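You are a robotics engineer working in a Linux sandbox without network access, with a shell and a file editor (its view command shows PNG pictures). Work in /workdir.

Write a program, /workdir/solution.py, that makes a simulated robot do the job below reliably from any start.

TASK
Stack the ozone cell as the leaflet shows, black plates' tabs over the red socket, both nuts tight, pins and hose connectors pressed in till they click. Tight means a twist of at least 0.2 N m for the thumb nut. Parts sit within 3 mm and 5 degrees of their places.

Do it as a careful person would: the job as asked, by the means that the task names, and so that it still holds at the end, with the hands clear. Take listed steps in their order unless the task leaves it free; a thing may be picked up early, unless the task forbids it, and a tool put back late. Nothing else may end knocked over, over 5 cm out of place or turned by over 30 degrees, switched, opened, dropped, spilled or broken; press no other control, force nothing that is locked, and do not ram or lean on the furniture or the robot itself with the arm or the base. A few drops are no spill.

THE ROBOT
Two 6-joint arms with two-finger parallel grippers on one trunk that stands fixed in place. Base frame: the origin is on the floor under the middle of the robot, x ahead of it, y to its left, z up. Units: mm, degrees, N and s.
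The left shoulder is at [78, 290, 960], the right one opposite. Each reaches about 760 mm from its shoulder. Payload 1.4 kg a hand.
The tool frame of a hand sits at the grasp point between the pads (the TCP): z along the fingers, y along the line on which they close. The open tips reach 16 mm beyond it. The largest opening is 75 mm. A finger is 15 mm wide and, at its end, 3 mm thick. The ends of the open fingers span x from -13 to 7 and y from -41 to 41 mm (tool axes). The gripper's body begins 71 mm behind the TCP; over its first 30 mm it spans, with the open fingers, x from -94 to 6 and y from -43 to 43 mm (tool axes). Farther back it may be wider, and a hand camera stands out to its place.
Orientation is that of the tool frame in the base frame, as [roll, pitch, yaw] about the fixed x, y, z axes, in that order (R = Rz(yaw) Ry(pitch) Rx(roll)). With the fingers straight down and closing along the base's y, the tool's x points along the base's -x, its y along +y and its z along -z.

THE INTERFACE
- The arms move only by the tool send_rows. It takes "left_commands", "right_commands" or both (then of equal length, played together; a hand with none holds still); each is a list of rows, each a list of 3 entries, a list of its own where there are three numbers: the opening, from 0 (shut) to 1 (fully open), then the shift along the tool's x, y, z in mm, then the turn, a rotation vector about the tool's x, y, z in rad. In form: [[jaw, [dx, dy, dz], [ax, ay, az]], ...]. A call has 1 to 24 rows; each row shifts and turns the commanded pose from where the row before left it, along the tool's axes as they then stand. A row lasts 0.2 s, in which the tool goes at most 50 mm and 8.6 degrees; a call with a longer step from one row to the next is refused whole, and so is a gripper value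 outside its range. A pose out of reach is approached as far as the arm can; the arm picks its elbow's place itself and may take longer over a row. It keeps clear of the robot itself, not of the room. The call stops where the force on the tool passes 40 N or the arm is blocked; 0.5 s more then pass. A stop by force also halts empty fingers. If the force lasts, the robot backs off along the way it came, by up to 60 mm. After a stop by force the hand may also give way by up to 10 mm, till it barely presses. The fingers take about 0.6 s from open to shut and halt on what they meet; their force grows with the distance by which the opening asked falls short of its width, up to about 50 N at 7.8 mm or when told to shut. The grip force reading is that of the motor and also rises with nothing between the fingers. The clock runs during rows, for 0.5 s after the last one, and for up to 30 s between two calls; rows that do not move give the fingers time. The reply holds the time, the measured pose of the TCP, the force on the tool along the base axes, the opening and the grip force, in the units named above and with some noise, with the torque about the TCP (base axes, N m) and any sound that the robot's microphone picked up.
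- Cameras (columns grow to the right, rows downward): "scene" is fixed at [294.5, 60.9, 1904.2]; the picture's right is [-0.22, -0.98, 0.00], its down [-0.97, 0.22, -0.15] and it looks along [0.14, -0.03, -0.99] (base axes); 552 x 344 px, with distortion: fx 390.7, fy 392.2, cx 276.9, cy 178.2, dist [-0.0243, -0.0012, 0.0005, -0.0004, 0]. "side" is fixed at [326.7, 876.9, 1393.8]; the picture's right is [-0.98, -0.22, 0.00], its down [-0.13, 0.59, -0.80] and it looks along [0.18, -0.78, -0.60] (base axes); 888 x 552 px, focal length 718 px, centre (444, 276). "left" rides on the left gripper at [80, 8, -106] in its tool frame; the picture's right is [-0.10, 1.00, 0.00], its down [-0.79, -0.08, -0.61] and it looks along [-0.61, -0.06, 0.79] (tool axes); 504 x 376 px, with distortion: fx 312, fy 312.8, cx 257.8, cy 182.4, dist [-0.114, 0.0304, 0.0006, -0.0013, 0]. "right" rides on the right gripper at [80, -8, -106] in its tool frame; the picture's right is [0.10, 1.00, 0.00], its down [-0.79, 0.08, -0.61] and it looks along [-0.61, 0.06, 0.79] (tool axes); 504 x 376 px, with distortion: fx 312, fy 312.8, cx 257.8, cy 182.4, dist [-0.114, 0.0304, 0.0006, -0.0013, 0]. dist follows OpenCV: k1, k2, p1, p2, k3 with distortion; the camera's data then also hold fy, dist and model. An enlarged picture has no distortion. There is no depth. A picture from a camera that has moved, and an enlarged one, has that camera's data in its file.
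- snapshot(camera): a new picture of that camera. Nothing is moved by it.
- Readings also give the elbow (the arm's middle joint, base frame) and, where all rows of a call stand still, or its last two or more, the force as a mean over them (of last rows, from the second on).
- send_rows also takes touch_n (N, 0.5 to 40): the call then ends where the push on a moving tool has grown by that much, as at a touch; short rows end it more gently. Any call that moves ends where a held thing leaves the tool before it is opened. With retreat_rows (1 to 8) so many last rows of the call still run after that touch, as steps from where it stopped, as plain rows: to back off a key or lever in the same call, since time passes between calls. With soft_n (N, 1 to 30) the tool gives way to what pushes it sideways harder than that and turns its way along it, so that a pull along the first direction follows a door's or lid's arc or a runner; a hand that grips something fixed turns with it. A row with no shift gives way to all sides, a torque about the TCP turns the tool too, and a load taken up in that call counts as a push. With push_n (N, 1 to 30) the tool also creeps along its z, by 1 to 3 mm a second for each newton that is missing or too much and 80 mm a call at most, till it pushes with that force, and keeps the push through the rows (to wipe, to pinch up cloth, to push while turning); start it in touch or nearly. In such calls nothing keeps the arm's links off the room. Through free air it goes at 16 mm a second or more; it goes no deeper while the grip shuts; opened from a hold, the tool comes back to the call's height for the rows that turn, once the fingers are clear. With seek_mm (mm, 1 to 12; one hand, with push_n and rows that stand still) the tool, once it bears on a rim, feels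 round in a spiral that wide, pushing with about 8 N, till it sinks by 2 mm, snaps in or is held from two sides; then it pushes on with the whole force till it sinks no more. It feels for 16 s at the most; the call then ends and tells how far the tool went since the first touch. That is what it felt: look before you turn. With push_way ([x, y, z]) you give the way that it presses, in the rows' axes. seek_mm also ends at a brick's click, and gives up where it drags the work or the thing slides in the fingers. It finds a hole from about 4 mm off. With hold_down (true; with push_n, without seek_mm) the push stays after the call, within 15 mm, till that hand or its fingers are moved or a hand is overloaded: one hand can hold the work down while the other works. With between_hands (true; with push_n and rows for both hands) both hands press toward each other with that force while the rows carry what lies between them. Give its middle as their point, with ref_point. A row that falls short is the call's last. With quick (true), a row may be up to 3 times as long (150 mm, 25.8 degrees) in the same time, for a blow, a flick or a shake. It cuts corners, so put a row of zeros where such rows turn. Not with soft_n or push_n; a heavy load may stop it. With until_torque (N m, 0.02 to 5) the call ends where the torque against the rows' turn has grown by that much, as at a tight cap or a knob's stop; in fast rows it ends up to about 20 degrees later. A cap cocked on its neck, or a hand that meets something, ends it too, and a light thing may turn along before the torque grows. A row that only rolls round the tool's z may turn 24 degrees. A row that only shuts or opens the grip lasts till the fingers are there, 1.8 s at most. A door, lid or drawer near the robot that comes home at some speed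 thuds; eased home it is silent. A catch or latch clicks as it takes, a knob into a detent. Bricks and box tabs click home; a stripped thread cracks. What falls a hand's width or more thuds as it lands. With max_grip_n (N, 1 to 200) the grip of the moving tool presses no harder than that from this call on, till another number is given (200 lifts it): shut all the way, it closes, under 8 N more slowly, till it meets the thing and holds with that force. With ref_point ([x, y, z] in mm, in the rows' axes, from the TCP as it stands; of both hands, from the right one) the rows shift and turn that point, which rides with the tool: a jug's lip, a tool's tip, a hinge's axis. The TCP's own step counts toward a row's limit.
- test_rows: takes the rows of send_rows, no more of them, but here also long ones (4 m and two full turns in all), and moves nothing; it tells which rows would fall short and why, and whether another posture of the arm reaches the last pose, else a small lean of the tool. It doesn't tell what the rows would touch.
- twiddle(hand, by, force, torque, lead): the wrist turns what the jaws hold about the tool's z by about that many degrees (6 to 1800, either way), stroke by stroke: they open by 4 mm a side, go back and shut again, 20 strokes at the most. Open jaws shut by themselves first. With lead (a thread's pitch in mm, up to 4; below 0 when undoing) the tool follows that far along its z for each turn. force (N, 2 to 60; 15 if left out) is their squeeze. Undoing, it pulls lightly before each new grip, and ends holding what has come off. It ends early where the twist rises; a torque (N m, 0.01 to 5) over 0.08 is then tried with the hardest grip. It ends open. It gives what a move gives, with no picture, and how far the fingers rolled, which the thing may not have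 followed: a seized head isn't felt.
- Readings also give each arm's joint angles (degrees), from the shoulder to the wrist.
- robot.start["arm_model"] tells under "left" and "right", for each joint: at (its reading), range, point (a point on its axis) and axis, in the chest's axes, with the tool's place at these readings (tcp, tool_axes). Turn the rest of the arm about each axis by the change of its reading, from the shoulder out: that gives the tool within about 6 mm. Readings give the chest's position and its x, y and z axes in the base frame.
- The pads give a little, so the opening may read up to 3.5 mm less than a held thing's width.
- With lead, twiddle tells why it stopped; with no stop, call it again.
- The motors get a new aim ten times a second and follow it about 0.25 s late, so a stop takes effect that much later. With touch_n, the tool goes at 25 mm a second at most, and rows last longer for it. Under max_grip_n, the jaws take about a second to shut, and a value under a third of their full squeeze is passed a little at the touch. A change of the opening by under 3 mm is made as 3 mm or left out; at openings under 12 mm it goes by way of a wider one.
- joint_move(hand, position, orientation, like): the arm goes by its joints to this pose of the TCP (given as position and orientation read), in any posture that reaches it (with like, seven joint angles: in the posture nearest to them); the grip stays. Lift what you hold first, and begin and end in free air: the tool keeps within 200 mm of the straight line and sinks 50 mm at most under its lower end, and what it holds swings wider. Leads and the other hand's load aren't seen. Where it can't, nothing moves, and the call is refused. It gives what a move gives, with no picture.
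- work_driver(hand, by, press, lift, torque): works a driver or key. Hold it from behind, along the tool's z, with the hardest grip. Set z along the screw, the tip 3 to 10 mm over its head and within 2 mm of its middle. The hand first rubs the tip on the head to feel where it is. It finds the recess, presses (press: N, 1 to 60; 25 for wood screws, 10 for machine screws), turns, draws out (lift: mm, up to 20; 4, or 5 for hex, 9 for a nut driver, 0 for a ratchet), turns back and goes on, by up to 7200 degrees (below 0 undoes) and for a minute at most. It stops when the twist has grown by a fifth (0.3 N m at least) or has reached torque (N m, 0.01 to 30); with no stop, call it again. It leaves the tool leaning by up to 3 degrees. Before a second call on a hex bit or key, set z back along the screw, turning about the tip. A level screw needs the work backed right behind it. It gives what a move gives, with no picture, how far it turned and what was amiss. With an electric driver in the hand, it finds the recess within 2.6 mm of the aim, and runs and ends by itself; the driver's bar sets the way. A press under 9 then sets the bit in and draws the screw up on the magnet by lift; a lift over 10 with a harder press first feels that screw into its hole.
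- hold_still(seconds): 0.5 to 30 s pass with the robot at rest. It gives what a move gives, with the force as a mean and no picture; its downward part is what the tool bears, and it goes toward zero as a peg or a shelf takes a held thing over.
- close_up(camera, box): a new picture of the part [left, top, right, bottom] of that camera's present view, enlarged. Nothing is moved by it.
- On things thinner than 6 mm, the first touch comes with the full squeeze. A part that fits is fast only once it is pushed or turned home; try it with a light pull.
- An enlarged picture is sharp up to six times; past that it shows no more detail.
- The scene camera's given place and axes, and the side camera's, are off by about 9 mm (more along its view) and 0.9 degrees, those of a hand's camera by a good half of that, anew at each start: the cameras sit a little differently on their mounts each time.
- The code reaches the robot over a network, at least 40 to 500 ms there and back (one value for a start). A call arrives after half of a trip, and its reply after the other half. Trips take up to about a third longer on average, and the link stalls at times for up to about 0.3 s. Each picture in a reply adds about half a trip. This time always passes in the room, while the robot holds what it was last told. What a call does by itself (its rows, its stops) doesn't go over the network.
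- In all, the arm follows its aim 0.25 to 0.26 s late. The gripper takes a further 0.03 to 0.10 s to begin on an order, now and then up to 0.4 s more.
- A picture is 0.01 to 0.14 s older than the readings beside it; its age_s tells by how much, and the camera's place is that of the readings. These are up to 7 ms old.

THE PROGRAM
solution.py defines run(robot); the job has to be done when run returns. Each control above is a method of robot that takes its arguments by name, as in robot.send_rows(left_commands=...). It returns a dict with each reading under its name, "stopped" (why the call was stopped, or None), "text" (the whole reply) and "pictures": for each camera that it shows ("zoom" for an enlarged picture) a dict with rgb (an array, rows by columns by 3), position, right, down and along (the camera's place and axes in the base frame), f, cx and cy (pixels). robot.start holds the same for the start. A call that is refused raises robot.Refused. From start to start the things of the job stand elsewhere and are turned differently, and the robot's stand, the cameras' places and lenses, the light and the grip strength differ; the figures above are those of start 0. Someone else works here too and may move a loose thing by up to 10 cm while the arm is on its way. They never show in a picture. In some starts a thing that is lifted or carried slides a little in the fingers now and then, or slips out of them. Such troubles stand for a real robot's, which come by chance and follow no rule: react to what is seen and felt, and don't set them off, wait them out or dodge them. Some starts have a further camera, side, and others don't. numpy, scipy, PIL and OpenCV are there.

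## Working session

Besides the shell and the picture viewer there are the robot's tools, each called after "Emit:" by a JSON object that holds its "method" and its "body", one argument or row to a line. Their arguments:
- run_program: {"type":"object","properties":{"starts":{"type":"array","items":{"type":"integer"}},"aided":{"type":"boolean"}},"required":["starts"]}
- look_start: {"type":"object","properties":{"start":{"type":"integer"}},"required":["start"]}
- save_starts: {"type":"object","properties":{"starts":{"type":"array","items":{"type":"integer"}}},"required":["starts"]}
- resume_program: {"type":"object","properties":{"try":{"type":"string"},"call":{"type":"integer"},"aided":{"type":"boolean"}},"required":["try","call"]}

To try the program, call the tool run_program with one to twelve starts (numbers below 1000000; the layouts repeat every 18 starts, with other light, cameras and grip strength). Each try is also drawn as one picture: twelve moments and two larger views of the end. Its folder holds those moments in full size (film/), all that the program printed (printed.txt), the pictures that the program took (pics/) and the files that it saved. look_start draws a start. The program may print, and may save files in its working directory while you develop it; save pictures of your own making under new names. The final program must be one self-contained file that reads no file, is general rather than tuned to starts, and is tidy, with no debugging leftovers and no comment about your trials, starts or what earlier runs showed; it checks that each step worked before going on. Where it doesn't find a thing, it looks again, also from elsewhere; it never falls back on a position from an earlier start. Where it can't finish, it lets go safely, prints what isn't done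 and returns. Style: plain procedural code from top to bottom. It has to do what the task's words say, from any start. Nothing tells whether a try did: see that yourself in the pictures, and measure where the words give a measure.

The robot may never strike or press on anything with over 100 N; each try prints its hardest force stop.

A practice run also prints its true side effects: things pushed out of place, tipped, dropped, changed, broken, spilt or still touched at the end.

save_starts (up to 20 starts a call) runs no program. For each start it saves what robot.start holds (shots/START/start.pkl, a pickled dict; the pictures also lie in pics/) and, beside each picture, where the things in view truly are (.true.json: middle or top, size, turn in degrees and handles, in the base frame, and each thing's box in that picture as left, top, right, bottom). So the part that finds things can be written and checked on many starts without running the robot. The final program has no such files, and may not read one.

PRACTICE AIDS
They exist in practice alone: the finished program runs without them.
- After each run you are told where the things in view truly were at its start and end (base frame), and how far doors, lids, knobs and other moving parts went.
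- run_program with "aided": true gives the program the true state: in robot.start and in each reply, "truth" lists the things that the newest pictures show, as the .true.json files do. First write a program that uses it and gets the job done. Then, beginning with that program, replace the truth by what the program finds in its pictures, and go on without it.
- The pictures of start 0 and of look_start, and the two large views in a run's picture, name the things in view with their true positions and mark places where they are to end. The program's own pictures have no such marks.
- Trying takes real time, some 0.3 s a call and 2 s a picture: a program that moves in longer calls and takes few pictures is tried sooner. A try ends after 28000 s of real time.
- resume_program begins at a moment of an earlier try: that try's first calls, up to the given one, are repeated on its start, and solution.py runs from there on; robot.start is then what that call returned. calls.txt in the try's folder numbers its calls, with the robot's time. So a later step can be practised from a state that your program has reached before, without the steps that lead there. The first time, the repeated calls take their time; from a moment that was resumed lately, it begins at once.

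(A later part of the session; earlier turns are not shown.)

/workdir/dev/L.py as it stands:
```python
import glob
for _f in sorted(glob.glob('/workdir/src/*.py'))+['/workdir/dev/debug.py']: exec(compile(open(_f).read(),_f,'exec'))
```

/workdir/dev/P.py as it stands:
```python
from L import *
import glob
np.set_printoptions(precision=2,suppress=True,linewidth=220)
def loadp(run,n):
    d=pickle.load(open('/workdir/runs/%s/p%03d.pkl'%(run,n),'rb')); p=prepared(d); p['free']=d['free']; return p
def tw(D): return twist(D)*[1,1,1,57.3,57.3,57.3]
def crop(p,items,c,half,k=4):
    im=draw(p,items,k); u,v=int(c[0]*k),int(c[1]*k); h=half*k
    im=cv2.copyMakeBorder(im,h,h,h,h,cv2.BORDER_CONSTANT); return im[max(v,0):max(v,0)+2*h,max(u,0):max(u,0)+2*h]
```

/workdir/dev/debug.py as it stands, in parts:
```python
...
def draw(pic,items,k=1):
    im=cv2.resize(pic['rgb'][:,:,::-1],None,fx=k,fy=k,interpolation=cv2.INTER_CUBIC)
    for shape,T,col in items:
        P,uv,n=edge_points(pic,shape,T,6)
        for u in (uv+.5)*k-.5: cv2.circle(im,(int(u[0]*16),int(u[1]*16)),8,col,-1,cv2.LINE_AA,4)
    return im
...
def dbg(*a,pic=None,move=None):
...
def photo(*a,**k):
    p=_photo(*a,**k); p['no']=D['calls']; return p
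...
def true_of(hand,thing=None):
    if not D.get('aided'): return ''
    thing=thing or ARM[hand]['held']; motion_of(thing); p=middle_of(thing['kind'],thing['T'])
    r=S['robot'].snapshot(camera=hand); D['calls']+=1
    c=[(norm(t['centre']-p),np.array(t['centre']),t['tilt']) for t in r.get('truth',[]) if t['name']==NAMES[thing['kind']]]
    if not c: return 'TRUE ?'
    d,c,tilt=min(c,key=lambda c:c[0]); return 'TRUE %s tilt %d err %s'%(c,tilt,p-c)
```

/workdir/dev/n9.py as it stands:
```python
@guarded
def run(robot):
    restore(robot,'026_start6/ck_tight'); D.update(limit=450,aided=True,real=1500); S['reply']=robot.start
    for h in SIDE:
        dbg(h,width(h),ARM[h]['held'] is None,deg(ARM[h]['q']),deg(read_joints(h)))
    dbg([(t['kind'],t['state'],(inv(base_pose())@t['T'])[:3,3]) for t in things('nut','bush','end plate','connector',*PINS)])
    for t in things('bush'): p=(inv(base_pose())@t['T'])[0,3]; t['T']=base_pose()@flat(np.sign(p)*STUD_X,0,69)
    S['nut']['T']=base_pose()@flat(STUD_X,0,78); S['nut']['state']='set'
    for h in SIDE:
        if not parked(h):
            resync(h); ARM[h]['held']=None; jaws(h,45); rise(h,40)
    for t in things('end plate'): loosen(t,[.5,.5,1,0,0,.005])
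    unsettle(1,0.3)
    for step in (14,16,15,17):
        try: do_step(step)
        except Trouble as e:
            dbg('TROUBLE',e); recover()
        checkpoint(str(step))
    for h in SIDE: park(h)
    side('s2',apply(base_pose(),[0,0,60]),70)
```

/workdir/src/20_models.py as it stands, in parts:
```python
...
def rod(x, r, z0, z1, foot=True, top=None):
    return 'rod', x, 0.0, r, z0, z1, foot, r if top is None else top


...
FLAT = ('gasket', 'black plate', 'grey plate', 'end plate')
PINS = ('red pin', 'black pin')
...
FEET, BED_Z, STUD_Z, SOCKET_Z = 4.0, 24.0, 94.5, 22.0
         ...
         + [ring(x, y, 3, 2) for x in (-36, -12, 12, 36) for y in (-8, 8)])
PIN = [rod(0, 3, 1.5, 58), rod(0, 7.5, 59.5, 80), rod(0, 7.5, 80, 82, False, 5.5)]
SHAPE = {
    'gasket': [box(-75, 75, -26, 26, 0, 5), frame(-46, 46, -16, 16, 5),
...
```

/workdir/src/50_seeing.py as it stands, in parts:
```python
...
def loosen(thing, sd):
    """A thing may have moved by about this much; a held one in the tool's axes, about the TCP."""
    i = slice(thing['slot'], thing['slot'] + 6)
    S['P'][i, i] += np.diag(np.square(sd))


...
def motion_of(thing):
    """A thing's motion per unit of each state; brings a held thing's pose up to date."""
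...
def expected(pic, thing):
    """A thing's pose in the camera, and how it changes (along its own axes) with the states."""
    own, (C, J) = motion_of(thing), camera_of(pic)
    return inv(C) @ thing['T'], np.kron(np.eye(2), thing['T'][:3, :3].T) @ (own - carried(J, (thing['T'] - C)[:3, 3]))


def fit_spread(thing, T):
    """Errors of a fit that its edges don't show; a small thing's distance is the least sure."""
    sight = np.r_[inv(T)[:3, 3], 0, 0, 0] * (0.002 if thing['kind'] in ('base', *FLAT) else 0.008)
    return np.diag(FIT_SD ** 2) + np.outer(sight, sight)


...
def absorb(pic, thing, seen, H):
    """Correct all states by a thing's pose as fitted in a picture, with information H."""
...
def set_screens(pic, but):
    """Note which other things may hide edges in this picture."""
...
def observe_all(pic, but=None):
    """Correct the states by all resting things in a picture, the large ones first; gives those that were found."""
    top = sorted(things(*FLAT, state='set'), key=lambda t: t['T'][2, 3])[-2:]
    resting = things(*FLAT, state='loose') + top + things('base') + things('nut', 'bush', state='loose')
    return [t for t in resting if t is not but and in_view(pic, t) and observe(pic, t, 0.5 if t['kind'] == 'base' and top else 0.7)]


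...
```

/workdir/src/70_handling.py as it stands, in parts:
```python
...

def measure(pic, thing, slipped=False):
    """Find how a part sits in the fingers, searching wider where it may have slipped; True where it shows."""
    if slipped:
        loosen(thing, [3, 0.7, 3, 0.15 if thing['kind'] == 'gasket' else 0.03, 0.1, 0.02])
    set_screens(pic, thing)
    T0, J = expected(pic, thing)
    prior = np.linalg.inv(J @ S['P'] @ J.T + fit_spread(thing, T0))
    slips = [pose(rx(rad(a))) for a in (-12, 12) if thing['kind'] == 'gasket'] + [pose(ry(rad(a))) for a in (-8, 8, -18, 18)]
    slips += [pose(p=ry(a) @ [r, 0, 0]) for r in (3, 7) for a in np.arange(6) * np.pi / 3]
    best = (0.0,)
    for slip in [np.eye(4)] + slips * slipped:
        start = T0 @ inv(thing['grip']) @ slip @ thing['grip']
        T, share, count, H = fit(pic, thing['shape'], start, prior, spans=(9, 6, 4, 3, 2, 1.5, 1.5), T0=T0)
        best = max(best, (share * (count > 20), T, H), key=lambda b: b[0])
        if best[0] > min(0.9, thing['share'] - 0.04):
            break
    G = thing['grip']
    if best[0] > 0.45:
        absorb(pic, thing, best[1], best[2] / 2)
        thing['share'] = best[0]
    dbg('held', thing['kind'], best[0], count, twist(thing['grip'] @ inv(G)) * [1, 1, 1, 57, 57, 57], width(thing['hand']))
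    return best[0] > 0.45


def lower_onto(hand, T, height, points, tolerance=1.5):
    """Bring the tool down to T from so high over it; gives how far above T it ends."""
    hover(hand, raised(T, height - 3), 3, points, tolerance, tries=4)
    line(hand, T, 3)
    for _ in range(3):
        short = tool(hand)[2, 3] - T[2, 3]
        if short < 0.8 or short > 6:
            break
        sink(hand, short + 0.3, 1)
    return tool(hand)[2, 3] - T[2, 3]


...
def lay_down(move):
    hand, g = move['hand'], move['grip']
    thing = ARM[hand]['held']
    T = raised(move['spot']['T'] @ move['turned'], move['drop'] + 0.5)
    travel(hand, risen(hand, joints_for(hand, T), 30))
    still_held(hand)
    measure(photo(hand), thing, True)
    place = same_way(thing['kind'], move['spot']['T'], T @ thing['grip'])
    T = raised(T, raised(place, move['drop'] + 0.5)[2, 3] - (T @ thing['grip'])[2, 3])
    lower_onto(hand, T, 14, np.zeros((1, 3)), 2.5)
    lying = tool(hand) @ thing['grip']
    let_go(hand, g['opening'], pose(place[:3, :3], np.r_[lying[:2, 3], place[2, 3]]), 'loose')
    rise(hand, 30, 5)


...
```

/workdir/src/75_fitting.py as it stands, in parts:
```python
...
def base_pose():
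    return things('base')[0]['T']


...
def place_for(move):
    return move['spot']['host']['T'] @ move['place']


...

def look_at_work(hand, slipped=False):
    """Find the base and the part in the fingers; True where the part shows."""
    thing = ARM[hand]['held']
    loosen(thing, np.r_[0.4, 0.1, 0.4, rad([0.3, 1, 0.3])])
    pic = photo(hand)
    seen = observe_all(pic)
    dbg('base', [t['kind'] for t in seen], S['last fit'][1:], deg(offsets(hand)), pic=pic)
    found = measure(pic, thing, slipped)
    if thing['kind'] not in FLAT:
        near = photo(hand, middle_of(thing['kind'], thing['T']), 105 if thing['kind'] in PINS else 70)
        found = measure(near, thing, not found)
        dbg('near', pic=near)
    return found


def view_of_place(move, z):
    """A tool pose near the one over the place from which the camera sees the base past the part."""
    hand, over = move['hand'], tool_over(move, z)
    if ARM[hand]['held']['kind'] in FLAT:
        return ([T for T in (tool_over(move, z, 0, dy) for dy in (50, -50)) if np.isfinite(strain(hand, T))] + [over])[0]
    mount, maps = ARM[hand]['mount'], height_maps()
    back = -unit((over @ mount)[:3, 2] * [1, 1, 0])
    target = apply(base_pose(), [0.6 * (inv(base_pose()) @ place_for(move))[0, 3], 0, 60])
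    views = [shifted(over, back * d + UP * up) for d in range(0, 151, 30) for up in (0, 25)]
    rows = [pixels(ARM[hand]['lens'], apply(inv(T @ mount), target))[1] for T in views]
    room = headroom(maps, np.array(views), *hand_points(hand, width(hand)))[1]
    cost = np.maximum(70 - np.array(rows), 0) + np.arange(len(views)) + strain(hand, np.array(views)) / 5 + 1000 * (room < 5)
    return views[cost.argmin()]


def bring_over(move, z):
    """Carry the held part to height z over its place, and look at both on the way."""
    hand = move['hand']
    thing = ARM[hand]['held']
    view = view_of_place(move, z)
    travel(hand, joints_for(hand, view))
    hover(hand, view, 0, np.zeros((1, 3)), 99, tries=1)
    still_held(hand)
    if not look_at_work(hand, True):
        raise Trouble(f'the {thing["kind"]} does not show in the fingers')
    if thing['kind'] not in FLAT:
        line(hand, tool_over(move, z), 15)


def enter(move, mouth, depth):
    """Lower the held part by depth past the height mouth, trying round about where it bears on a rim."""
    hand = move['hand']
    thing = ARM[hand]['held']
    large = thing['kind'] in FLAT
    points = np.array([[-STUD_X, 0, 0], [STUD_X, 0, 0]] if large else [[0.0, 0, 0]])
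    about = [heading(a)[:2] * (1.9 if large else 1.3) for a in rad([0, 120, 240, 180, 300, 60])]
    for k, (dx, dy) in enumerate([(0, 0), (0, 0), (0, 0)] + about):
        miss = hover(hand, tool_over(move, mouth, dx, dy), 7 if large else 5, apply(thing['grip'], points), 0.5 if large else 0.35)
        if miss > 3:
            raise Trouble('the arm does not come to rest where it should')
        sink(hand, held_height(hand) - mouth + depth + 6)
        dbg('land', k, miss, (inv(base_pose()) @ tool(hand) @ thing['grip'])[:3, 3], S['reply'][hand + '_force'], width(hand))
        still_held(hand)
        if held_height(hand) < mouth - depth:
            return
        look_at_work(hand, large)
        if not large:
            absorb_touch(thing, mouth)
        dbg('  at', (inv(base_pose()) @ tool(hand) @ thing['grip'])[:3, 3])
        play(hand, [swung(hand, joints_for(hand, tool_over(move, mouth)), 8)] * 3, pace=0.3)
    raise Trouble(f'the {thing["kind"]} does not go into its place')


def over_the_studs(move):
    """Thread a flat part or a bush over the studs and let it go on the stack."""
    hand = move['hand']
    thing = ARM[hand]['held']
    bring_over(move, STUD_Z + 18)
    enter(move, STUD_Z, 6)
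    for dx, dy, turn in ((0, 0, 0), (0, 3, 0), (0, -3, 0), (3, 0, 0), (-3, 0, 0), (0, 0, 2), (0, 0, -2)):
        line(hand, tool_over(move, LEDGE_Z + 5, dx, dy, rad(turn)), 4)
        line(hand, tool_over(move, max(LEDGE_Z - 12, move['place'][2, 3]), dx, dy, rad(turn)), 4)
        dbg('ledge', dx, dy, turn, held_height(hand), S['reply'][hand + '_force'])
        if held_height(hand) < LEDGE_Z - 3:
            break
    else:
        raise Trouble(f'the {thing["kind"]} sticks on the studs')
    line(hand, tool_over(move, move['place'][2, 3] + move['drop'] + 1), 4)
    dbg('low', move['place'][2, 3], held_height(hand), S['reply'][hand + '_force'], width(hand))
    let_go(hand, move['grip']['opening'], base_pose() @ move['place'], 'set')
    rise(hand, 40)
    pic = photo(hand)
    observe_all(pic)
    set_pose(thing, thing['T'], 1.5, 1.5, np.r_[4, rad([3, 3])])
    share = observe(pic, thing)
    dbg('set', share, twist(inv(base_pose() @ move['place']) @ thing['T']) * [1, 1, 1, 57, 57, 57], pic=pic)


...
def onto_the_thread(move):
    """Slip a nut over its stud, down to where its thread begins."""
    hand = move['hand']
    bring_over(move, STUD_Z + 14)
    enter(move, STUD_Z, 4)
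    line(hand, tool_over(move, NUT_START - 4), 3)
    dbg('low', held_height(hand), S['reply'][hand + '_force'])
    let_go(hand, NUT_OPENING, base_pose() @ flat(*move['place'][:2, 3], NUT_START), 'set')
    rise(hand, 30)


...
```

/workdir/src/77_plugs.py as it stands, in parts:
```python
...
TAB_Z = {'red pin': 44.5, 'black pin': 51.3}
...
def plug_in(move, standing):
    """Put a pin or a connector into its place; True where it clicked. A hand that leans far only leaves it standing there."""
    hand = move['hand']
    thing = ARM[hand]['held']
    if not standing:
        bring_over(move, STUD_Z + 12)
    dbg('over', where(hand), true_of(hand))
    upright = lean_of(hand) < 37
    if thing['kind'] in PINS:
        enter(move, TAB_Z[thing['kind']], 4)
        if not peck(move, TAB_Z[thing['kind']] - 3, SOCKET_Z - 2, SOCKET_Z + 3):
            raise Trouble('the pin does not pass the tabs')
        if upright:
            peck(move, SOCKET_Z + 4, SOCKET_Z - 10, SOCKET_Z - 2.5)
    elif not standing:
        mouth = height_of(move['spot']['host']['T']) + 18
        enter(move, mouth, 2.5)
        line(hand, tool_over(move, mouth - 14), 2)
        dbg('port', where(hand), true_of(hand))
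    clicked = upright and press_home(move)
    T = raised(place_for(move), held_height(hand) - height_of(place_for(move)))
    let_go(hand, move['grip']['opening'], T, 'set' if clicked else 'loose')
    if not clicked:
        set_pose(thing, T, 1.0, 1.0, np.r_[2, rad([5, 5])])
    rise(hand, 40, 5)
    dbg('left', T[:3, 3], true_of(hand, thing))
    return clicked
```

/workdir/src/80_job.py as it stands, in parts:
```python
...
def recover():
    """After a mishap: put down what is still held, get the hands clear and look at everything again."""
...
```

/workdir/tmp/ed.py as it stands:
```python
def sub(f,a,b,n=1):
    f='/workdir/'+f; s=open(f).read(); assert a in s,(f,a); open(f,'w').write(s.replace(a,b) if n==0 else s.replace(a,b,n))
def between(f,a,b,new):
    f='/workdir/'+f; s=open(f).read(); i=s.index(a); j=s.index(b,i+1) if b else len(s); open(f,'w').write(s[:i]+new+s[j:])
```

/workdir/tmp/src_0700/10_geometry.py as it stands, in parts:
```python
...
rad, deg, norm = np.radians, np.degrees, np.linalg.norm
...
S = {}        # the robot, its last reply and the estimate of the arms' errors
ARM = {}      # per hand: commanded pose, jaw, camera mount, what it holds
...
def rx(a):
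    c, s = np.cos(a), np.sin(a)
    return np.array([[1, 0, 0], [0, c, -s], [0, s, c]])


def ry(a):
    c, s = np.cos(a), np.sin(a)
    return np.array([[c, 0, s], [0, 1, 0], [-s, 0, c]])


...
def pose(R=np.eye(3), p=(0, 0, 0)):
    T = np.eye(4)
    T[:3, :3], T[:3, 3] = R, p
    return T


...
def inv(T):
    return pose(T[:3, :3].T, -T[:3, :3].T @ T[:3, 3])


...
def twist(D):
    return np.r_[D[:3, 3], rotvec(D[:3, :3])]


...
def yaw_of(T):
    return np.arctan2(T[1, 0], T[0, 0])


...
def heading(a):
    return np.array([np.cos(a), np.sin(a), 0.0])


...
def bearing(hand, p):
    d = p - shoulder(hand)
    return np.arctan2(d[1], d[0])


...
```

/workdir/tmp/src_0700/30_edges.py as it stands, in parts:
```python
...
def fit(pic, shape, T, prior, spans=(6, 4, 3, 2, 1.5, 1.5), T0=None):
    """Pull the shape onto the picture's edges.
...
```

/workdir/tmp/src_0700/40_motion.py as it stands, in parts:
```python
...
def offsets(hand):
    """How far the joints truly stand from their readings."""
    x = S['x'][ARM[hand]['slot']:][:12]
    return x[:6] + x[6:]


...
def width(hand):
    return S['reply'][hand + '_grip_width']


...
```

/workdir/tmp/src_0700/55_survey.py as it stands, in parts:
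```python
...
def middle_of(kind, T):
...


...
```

View /workdir/tmp/a.png

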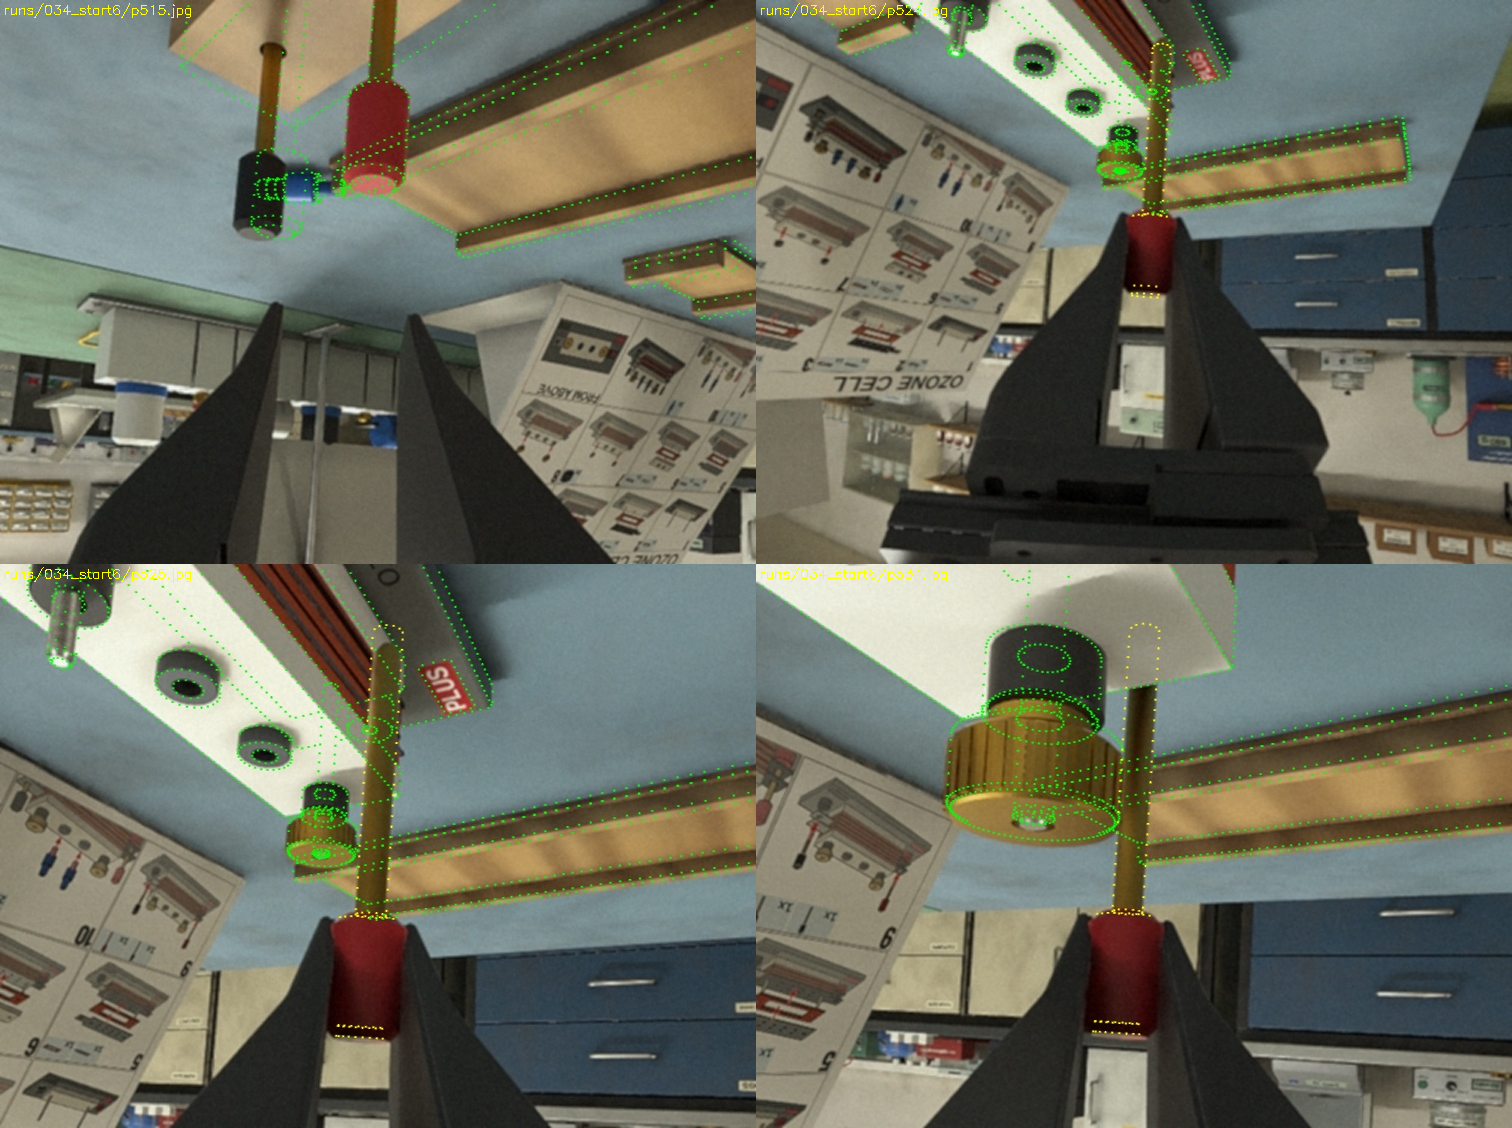

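```bash
cd /workdir/dev && python3 - <<'E'
from P import *
p=loadp('034_start6',525); print(p['rgb'].shape,p['f'])
a=cv2.resize(p['rgb'][30:110,220:300,::-1],None,fx=8,fy=8,interpolation=cv2.INTER_CUBIC)
b=cv2.resize(p['rgb'][210:330,190:310,::-1],None,fx=16/3,fy=16/3,interpolation=cv2.INTER_CUBIC)
b=(255*(b/255.)**0.6).astype(np.uint8)
cv2.imwrite('../tmp/a.png',np.c_['1',a,b[:640,:640]] if False else np.concatenate([a,b[:640,:640]],1))
T=[T for k,T in p['things'] if k=='red pin'][0]; print(T[:3,3],norm(T[:3,3])/p['f'])
E
```

```text
(376, 504, 3) 471.8
[  6.52 -76.36 141.04] 0.3402194822018286
```

View /workdir/tmp/a.png

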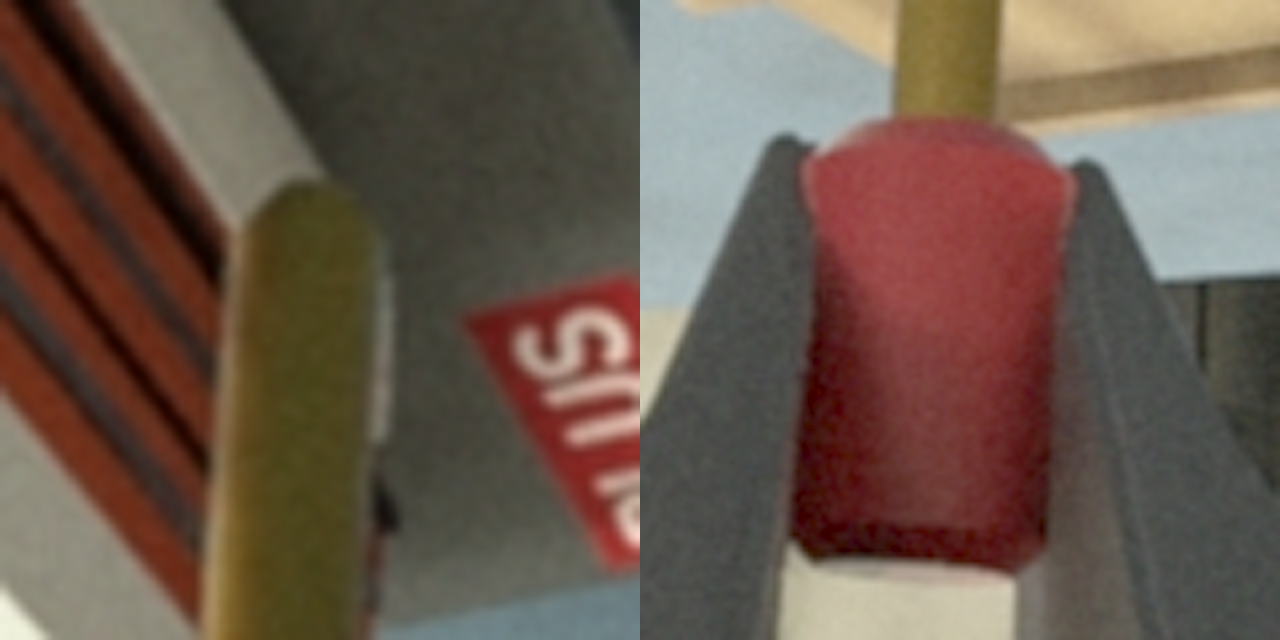

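```bash
cd /workdir/dev && cat dims.py | head -30; python3 - <<'E'
from P import *
p=loadp('034_start6',525); 
T=[T for k,T in p['things'] if k=='red pin'][0]
M=p['mount']; G=M@T; print('grip',tw(G))
G0=pose(ry(rad(-5.6)))@G; T0=inv(M)@G0
NEW=[rod(0,1.2,0,3,top=3),rod(0,3,3,58,False),rod(0,6,58,59.5,top=7.5),rod(0,7.5,59.5,80,False),rod(0,7.5,80,82,False,5.5)]
p['free'][:]=1
ims=[]
for U in (T0,fit(p,NEW,T0,[1,1,1,.02,.02,.02])[0]):
    im=draw(dict(p,rgb=(255*(p['rgb']/255.)**0.6).astype(np.uint8)),[(NEW,U,(0,255,255))],5)
    ims.append(np.concatenate([im[200:500,1050:1450],im[1100:1650,1050:1450]],0)); print(tw(M@U@inv(G0)))
cv2.imwrite('../tmp/a.png',np.concatenate(ims,1))
E
```

```text
exec(open('/workdir/dev/L.py').read())
import json
np.set_printoptions(precision=2,suppress=True,linewidth=170)
def load(n):
    d=pickle.load(open(n+'.pkl','rb')); p=prepared(d); p['free']=d['free']; return p
def loadj(n):
    d=json.load(open(n+'.json')); d={k:np.array(v) if isinstance(v,list) else v for k,v in d.items()}; d['rgb']=cv2.imread(n+'.png')[:,:,::-1].copy(); p=prepared(d); p['C']=given_pose(p); return p
def score(p,shape,T):
    P,uv,n=edge_points(p,shape,T,2)
    if len(P)==0: return 0
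    gx=cv2.remap(p['gx'],uv[:,:1].astype(np.float32),uv[:,1:].astype(np.float32),cv2.INTER_CUBIC)[:,0]; gy=cv2.remap(p['gy'],uv[:,:1].astype(np.float32),uv[:,1:].astype(np.float32),cv2.INTER_CUBIC)[:,0]
    return np.sqrt(norm(gx*n[:,:1]+gy*n[:,1:],axis=1)).mean()
def tune(pics,Ts,make,th,prior,rounds=3,rng=1.5):
    for r in range(rounds):
        for i,p in enumerate(pics): Ts[i]=fit(p,make(th),Ts[i],prior)[0]
        for k in th:
            vs=th[k]+np.arange(-rng,rng+.01,rng/8)
            sc=[sum(score(p,make(dict(th,**{k:v})),T) for p,T in zip(pics,Ts)) for v in vs]
            th[k]=float(vs[int(np.argmax(sc))])
        rng*=0.6
    print({k:round(v,1) for k,v in th.items()})
    return th
grip [  53.29   -0.49   51.63   33.43 -126.42  -16.77]
[-0.01 -0.01  0.01  0.    0.    0.  ]
[-1.09 -0.11  1.21 -0.34  0.91  0.36]
```

View /workdir/tmp/a.png

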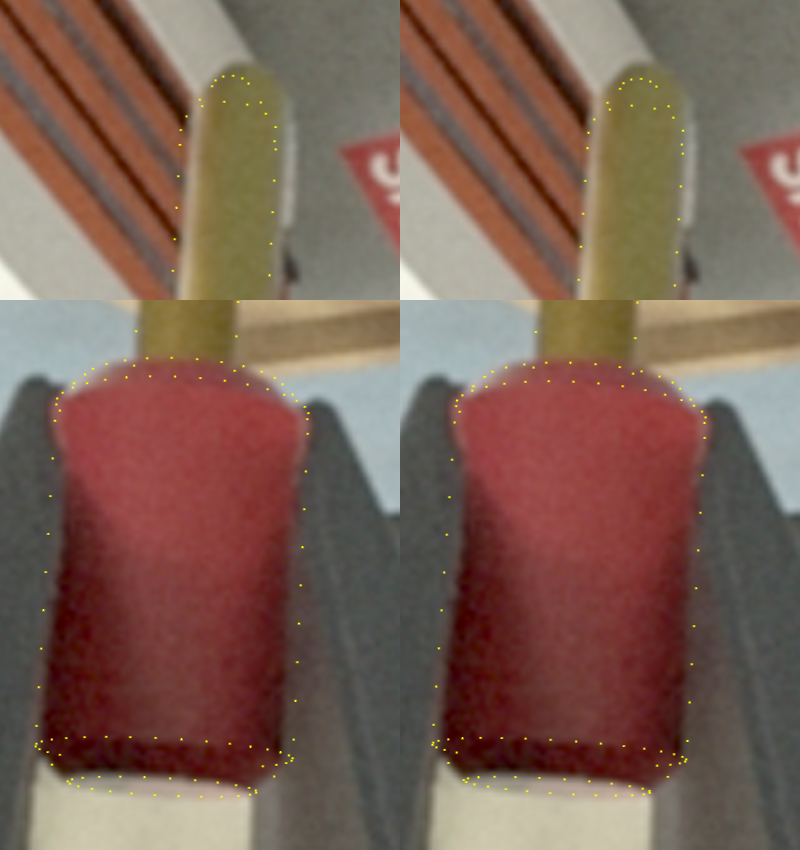

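```bash
cd /workdir && python3 - <<'E'
import sys; sys.path.insert(0,'tmp')
from ed import *
between('src/20_models.py','PIN = [rod','SHAPE = {',"""PIN = [rod(0, 1.8, 0, 2.5, top=3), rod(0, 3, 2.5, 58, False), rod(0, 6, 58, 59.5, top=7.5), rod(0, 7.5, 59.5, 80, False),
       rod(0, 7.5, 80, 82, False, 5.5)]
""")
between('src/75_fitting.py','def look_at_work','def view_of_place','''def look_at_work(hand, slipped=False):
    """Find the base and the part in the fingers; True where the part shows."""
    thing = ARM[hand]['held']
    loosen(thing, np.r_[0.4, 0.1, 0.4, rad([0.3, 1, 0.3])])
    if slipped:
        loosen(thing, [3, 0.7, 3, 0.15 if thing['kind'] == 'gasket' else 0.03, 0.1, 0.02])
    pic = photo(hand)
    seen = observe_all(pic)
    dbg('base', [t['kind'] for t in seen], S['last fit'][1:], deg(offsets(hand)), pic=pic)
    if thing['kind'] in PINS and slipped:
        pic = photo(hand, thing['T'][:3, 3], 40)
        measure(pic, thing, [pose(ry(rad(a))) for a in np.arange(-12, 12.1, 2)], 1.0)
        dbg('tip', pic=pic)
    if thing['kind'] not in FLAT:
        pic = photo(hand, middle_of(thing['kind'], thing['T']), 105 if thing['kind'] in PINS else 70)
    found = measure(pic, thing, slips_of(thing) * slipped, min(0.9, thing['share'] - 0.04))
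    dbg('near', pic=pic)
    return found


''')
between('src/70_handling.py','def measure(','def lower_onto','''def slips_of(thing):
    """Ways in which a part may have slid or turned between the fingers."""
    slides = [pose(p=ry(a) @ [r, 0, 0]) for r in (3, 7) for a in np.arange(6) * np.pi / 3]
    if thing['kind'] in PINS:
        return [pose(p=thing['grip'][:3, 2] * r) for r in (3, -3, 7, -7)]
    rolls = [pose(rx(rad(a))) for a in (-12, 12) if thing['kind'] == 'gasket']
    return rolls + [pose(ry(rad(a))) for a in (-8, 8, -18, 18)] + slides


def measure(pic, thing, slips, good):
    """Find how a part sits in the fingers, trying these slips till a good share of its edges fits; True where it shows."""
    set_screens(pic, thing)
    T0, J = expected(pic, thing)
    prior = np.linalg.inv(J @ S['P'] @ J.T + fit_spread(thing, T0))
    best = (0.0,)
    for slip in [np.eye(4)] + slips:
        start = T0 @ inv(thing['grip']) @ slip @ thing['grip']
        T, share, count, H = fit(pic, thing['shape'], start, prior, spans=(9, 6, 4, 3, 2, 1.5, 1.5), T0=T0)
        miss = twist(inv(T0) @ T)
        best = max(best, (share * (count > 20) - 0.01 * miss @ prior @ miss, share, T, H), key=lambda b: b[0])
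        if best[0] > good:
            break
    G = thing['grip']
    if best[0] > 0.4:
        absorb(pic, thing, best[2], best[3] / 2)
        thing['share'] = best[1]
    dbg('held', thing['kind'], best[:2], count, twist(thing['grip'] @ inv(G)) * [1, 1, 1, 57, 57, 57], width(thing['hand']))
    return best[0] > 0.4


''')
sub('src/70_handling.py',"    measure(photo(hand), thing, True)\n","    look_at_work(hand, True)\n")
sub('src/75_fitting.py',"def enter(move, mouth, depth):","def enter(move, mouth, depth, spread):")
sub('src/75_fitting.py',"""    about = [heading(a)[:2] * (1.9 if large else 1.3) for a in rad([0, 120, 240, 180, 300, 60])]
""","""    way = bearing(hand, place_for(move)[:3, 3]) - yaw_of(base_pose())
    about = [heading(way + a)[:2] * spread for a in rad([0, 180, 120, 300, 240, 60])]
""")
sub('src/75_fitting.py',"""        look_at_work(hand, large)
        if not large:
""","""        if large or k < 2:
            look_at_work(hand, large)
        if not large:
""")
sub('src/75_fitting.py',"enter(move, STUD_Z, 6)","enter(move, STUD_Z, 6, 1.9)")
sub('src/75_fitting.py',"enter(move, STUD_Z, 4)","enter(move, STUD_Z, 4, 1.5)")
sub('src/77_plugs.py',"enter(move, TAB_Z[thing['kind']], 4)","enter(move, TAB_Z[thing['kind']], 4, 4.0)")
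sub('src/77_plugs.py',"enter(move, mouth, 2.5)","enter(move, mouth, 2.5, 1.8)")
sub('src/75_fitting.py',"""    if thing['kind'] in PINS and slipped:
        pic = photo(hand, thing['T'][:3, 3], 40)""","""    motion_of(thing)
    if thing['kind'] in PINS and slipped:
        pic = photo(hand, thing['T'][:3, 3], 40)""")
sub('dev/n9.py',"dbg('TROUBLE',e); recover()","dbg('TROUBLE',e)\n            try: recover()\n            except Trouble: recover()")
E
./build.sh dev/n9.py
```

```text
(no output)
```

Emit:
{"method": "resume_program", "body": {
  "try": "026_start6",
  "call": 507,
  "aided": true
}}

```text
start 6: the program ran to its end; ended at 2566 s after 548 calls; force stops 0; side effects: cell pin black is still touched; picture: runs/035_start6/film.png
truly, at the start (base frame, mm): cell gasket middle [362.0, 343.0, 759.0], turned -84.0 degrees; anode plate middle [525.0, 378.0, 758.0], turned -84.0 degrees; cell gasket middle [444.0, 352.0, 759.0], turned -84.0 degrees; cathode plate middle [608.0, 387.0, 758.0], turned -84.0 degrees; cell gasket middle [412.0, -215.0, 759.0], turned -101.0 degrees; anode plate middle [660.0, -245.0, 758.0], turned -101.0 degrees; cell gasket middle [494.0, -231.0, 759.0], turned -101.0 degrees; cathode plate middle [578.0, -229.0, 758.0], turned -101.0 degrees; cell gasket middle [632.0, -29.0, 759.0], turned -95.0 degrees; end plate middle [623.0, 142.0, 749.0], turned -84.0 degrees; spacer bush middle [365.0, 169.0, 745.0], turned 177.0 degrees; spacer bush middle [442.0, -108.0, 745.0], turned 106.0 degrees; thumb nut middle [379.0, -49.0, 748.0], turned 164.0 degrees; hose connector middle [701.0, -331.0, 748.0], turned -51.0 degrees; red terminal pin middle [533.0, -397.0, 787.0], turned 172.0 degrees; thumb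 nut middle [372.0, 4.0, 748.0], turned 96.0 degrees
truly, at the end (base frame, mm): cell gasket middle [494.0, 40.0, 784.0], turned 89.0 degrees; anode plate middle [493.0, 58.0, 774.0], turned -91.0 degrees; cell gasket middle [494.0, 40.0, 770.0], turned 89.0 degrees; cathode plate middle [492.0, 23.0, 795.0], turned 89.0 degrees; cell gasket middle [494.0, 40.0, 791.0], turned -92.0 degrees; anode plate middle [494.0, 57.0, 787.0], turned -91.0 degrees; cell gasket middle [494.0, 40.0, 777.0], turned -91.0 degrees; cathode plate middle [493.0, 23.0, 781.0], turned 89.0 degrees; cell gasket middle [494.0, 40.0, 798.0], turned -91.0 degrees; end plate middle [494.0, 41.0, 809.0], turned -92.0 degrees; spacer bush middle [494.0, 102.0, 817.0], turned -138.0 degrees; spacer bush middle [493.0, -21.0, 818.0], turned 35.0 degrees; thumb nut middle [495.0, 102.0, 830.0], turned -175.0 degrees; hose connector middle [701.0, -331.0, 748.0], turned -51.0 degrees; red terminal pin middle [496.0, 138.0, 795.0], turned 178.0 degrees; thumb nut middle [372.0, 4.0, 748.0], turned 96.0 degrees
EXC
```

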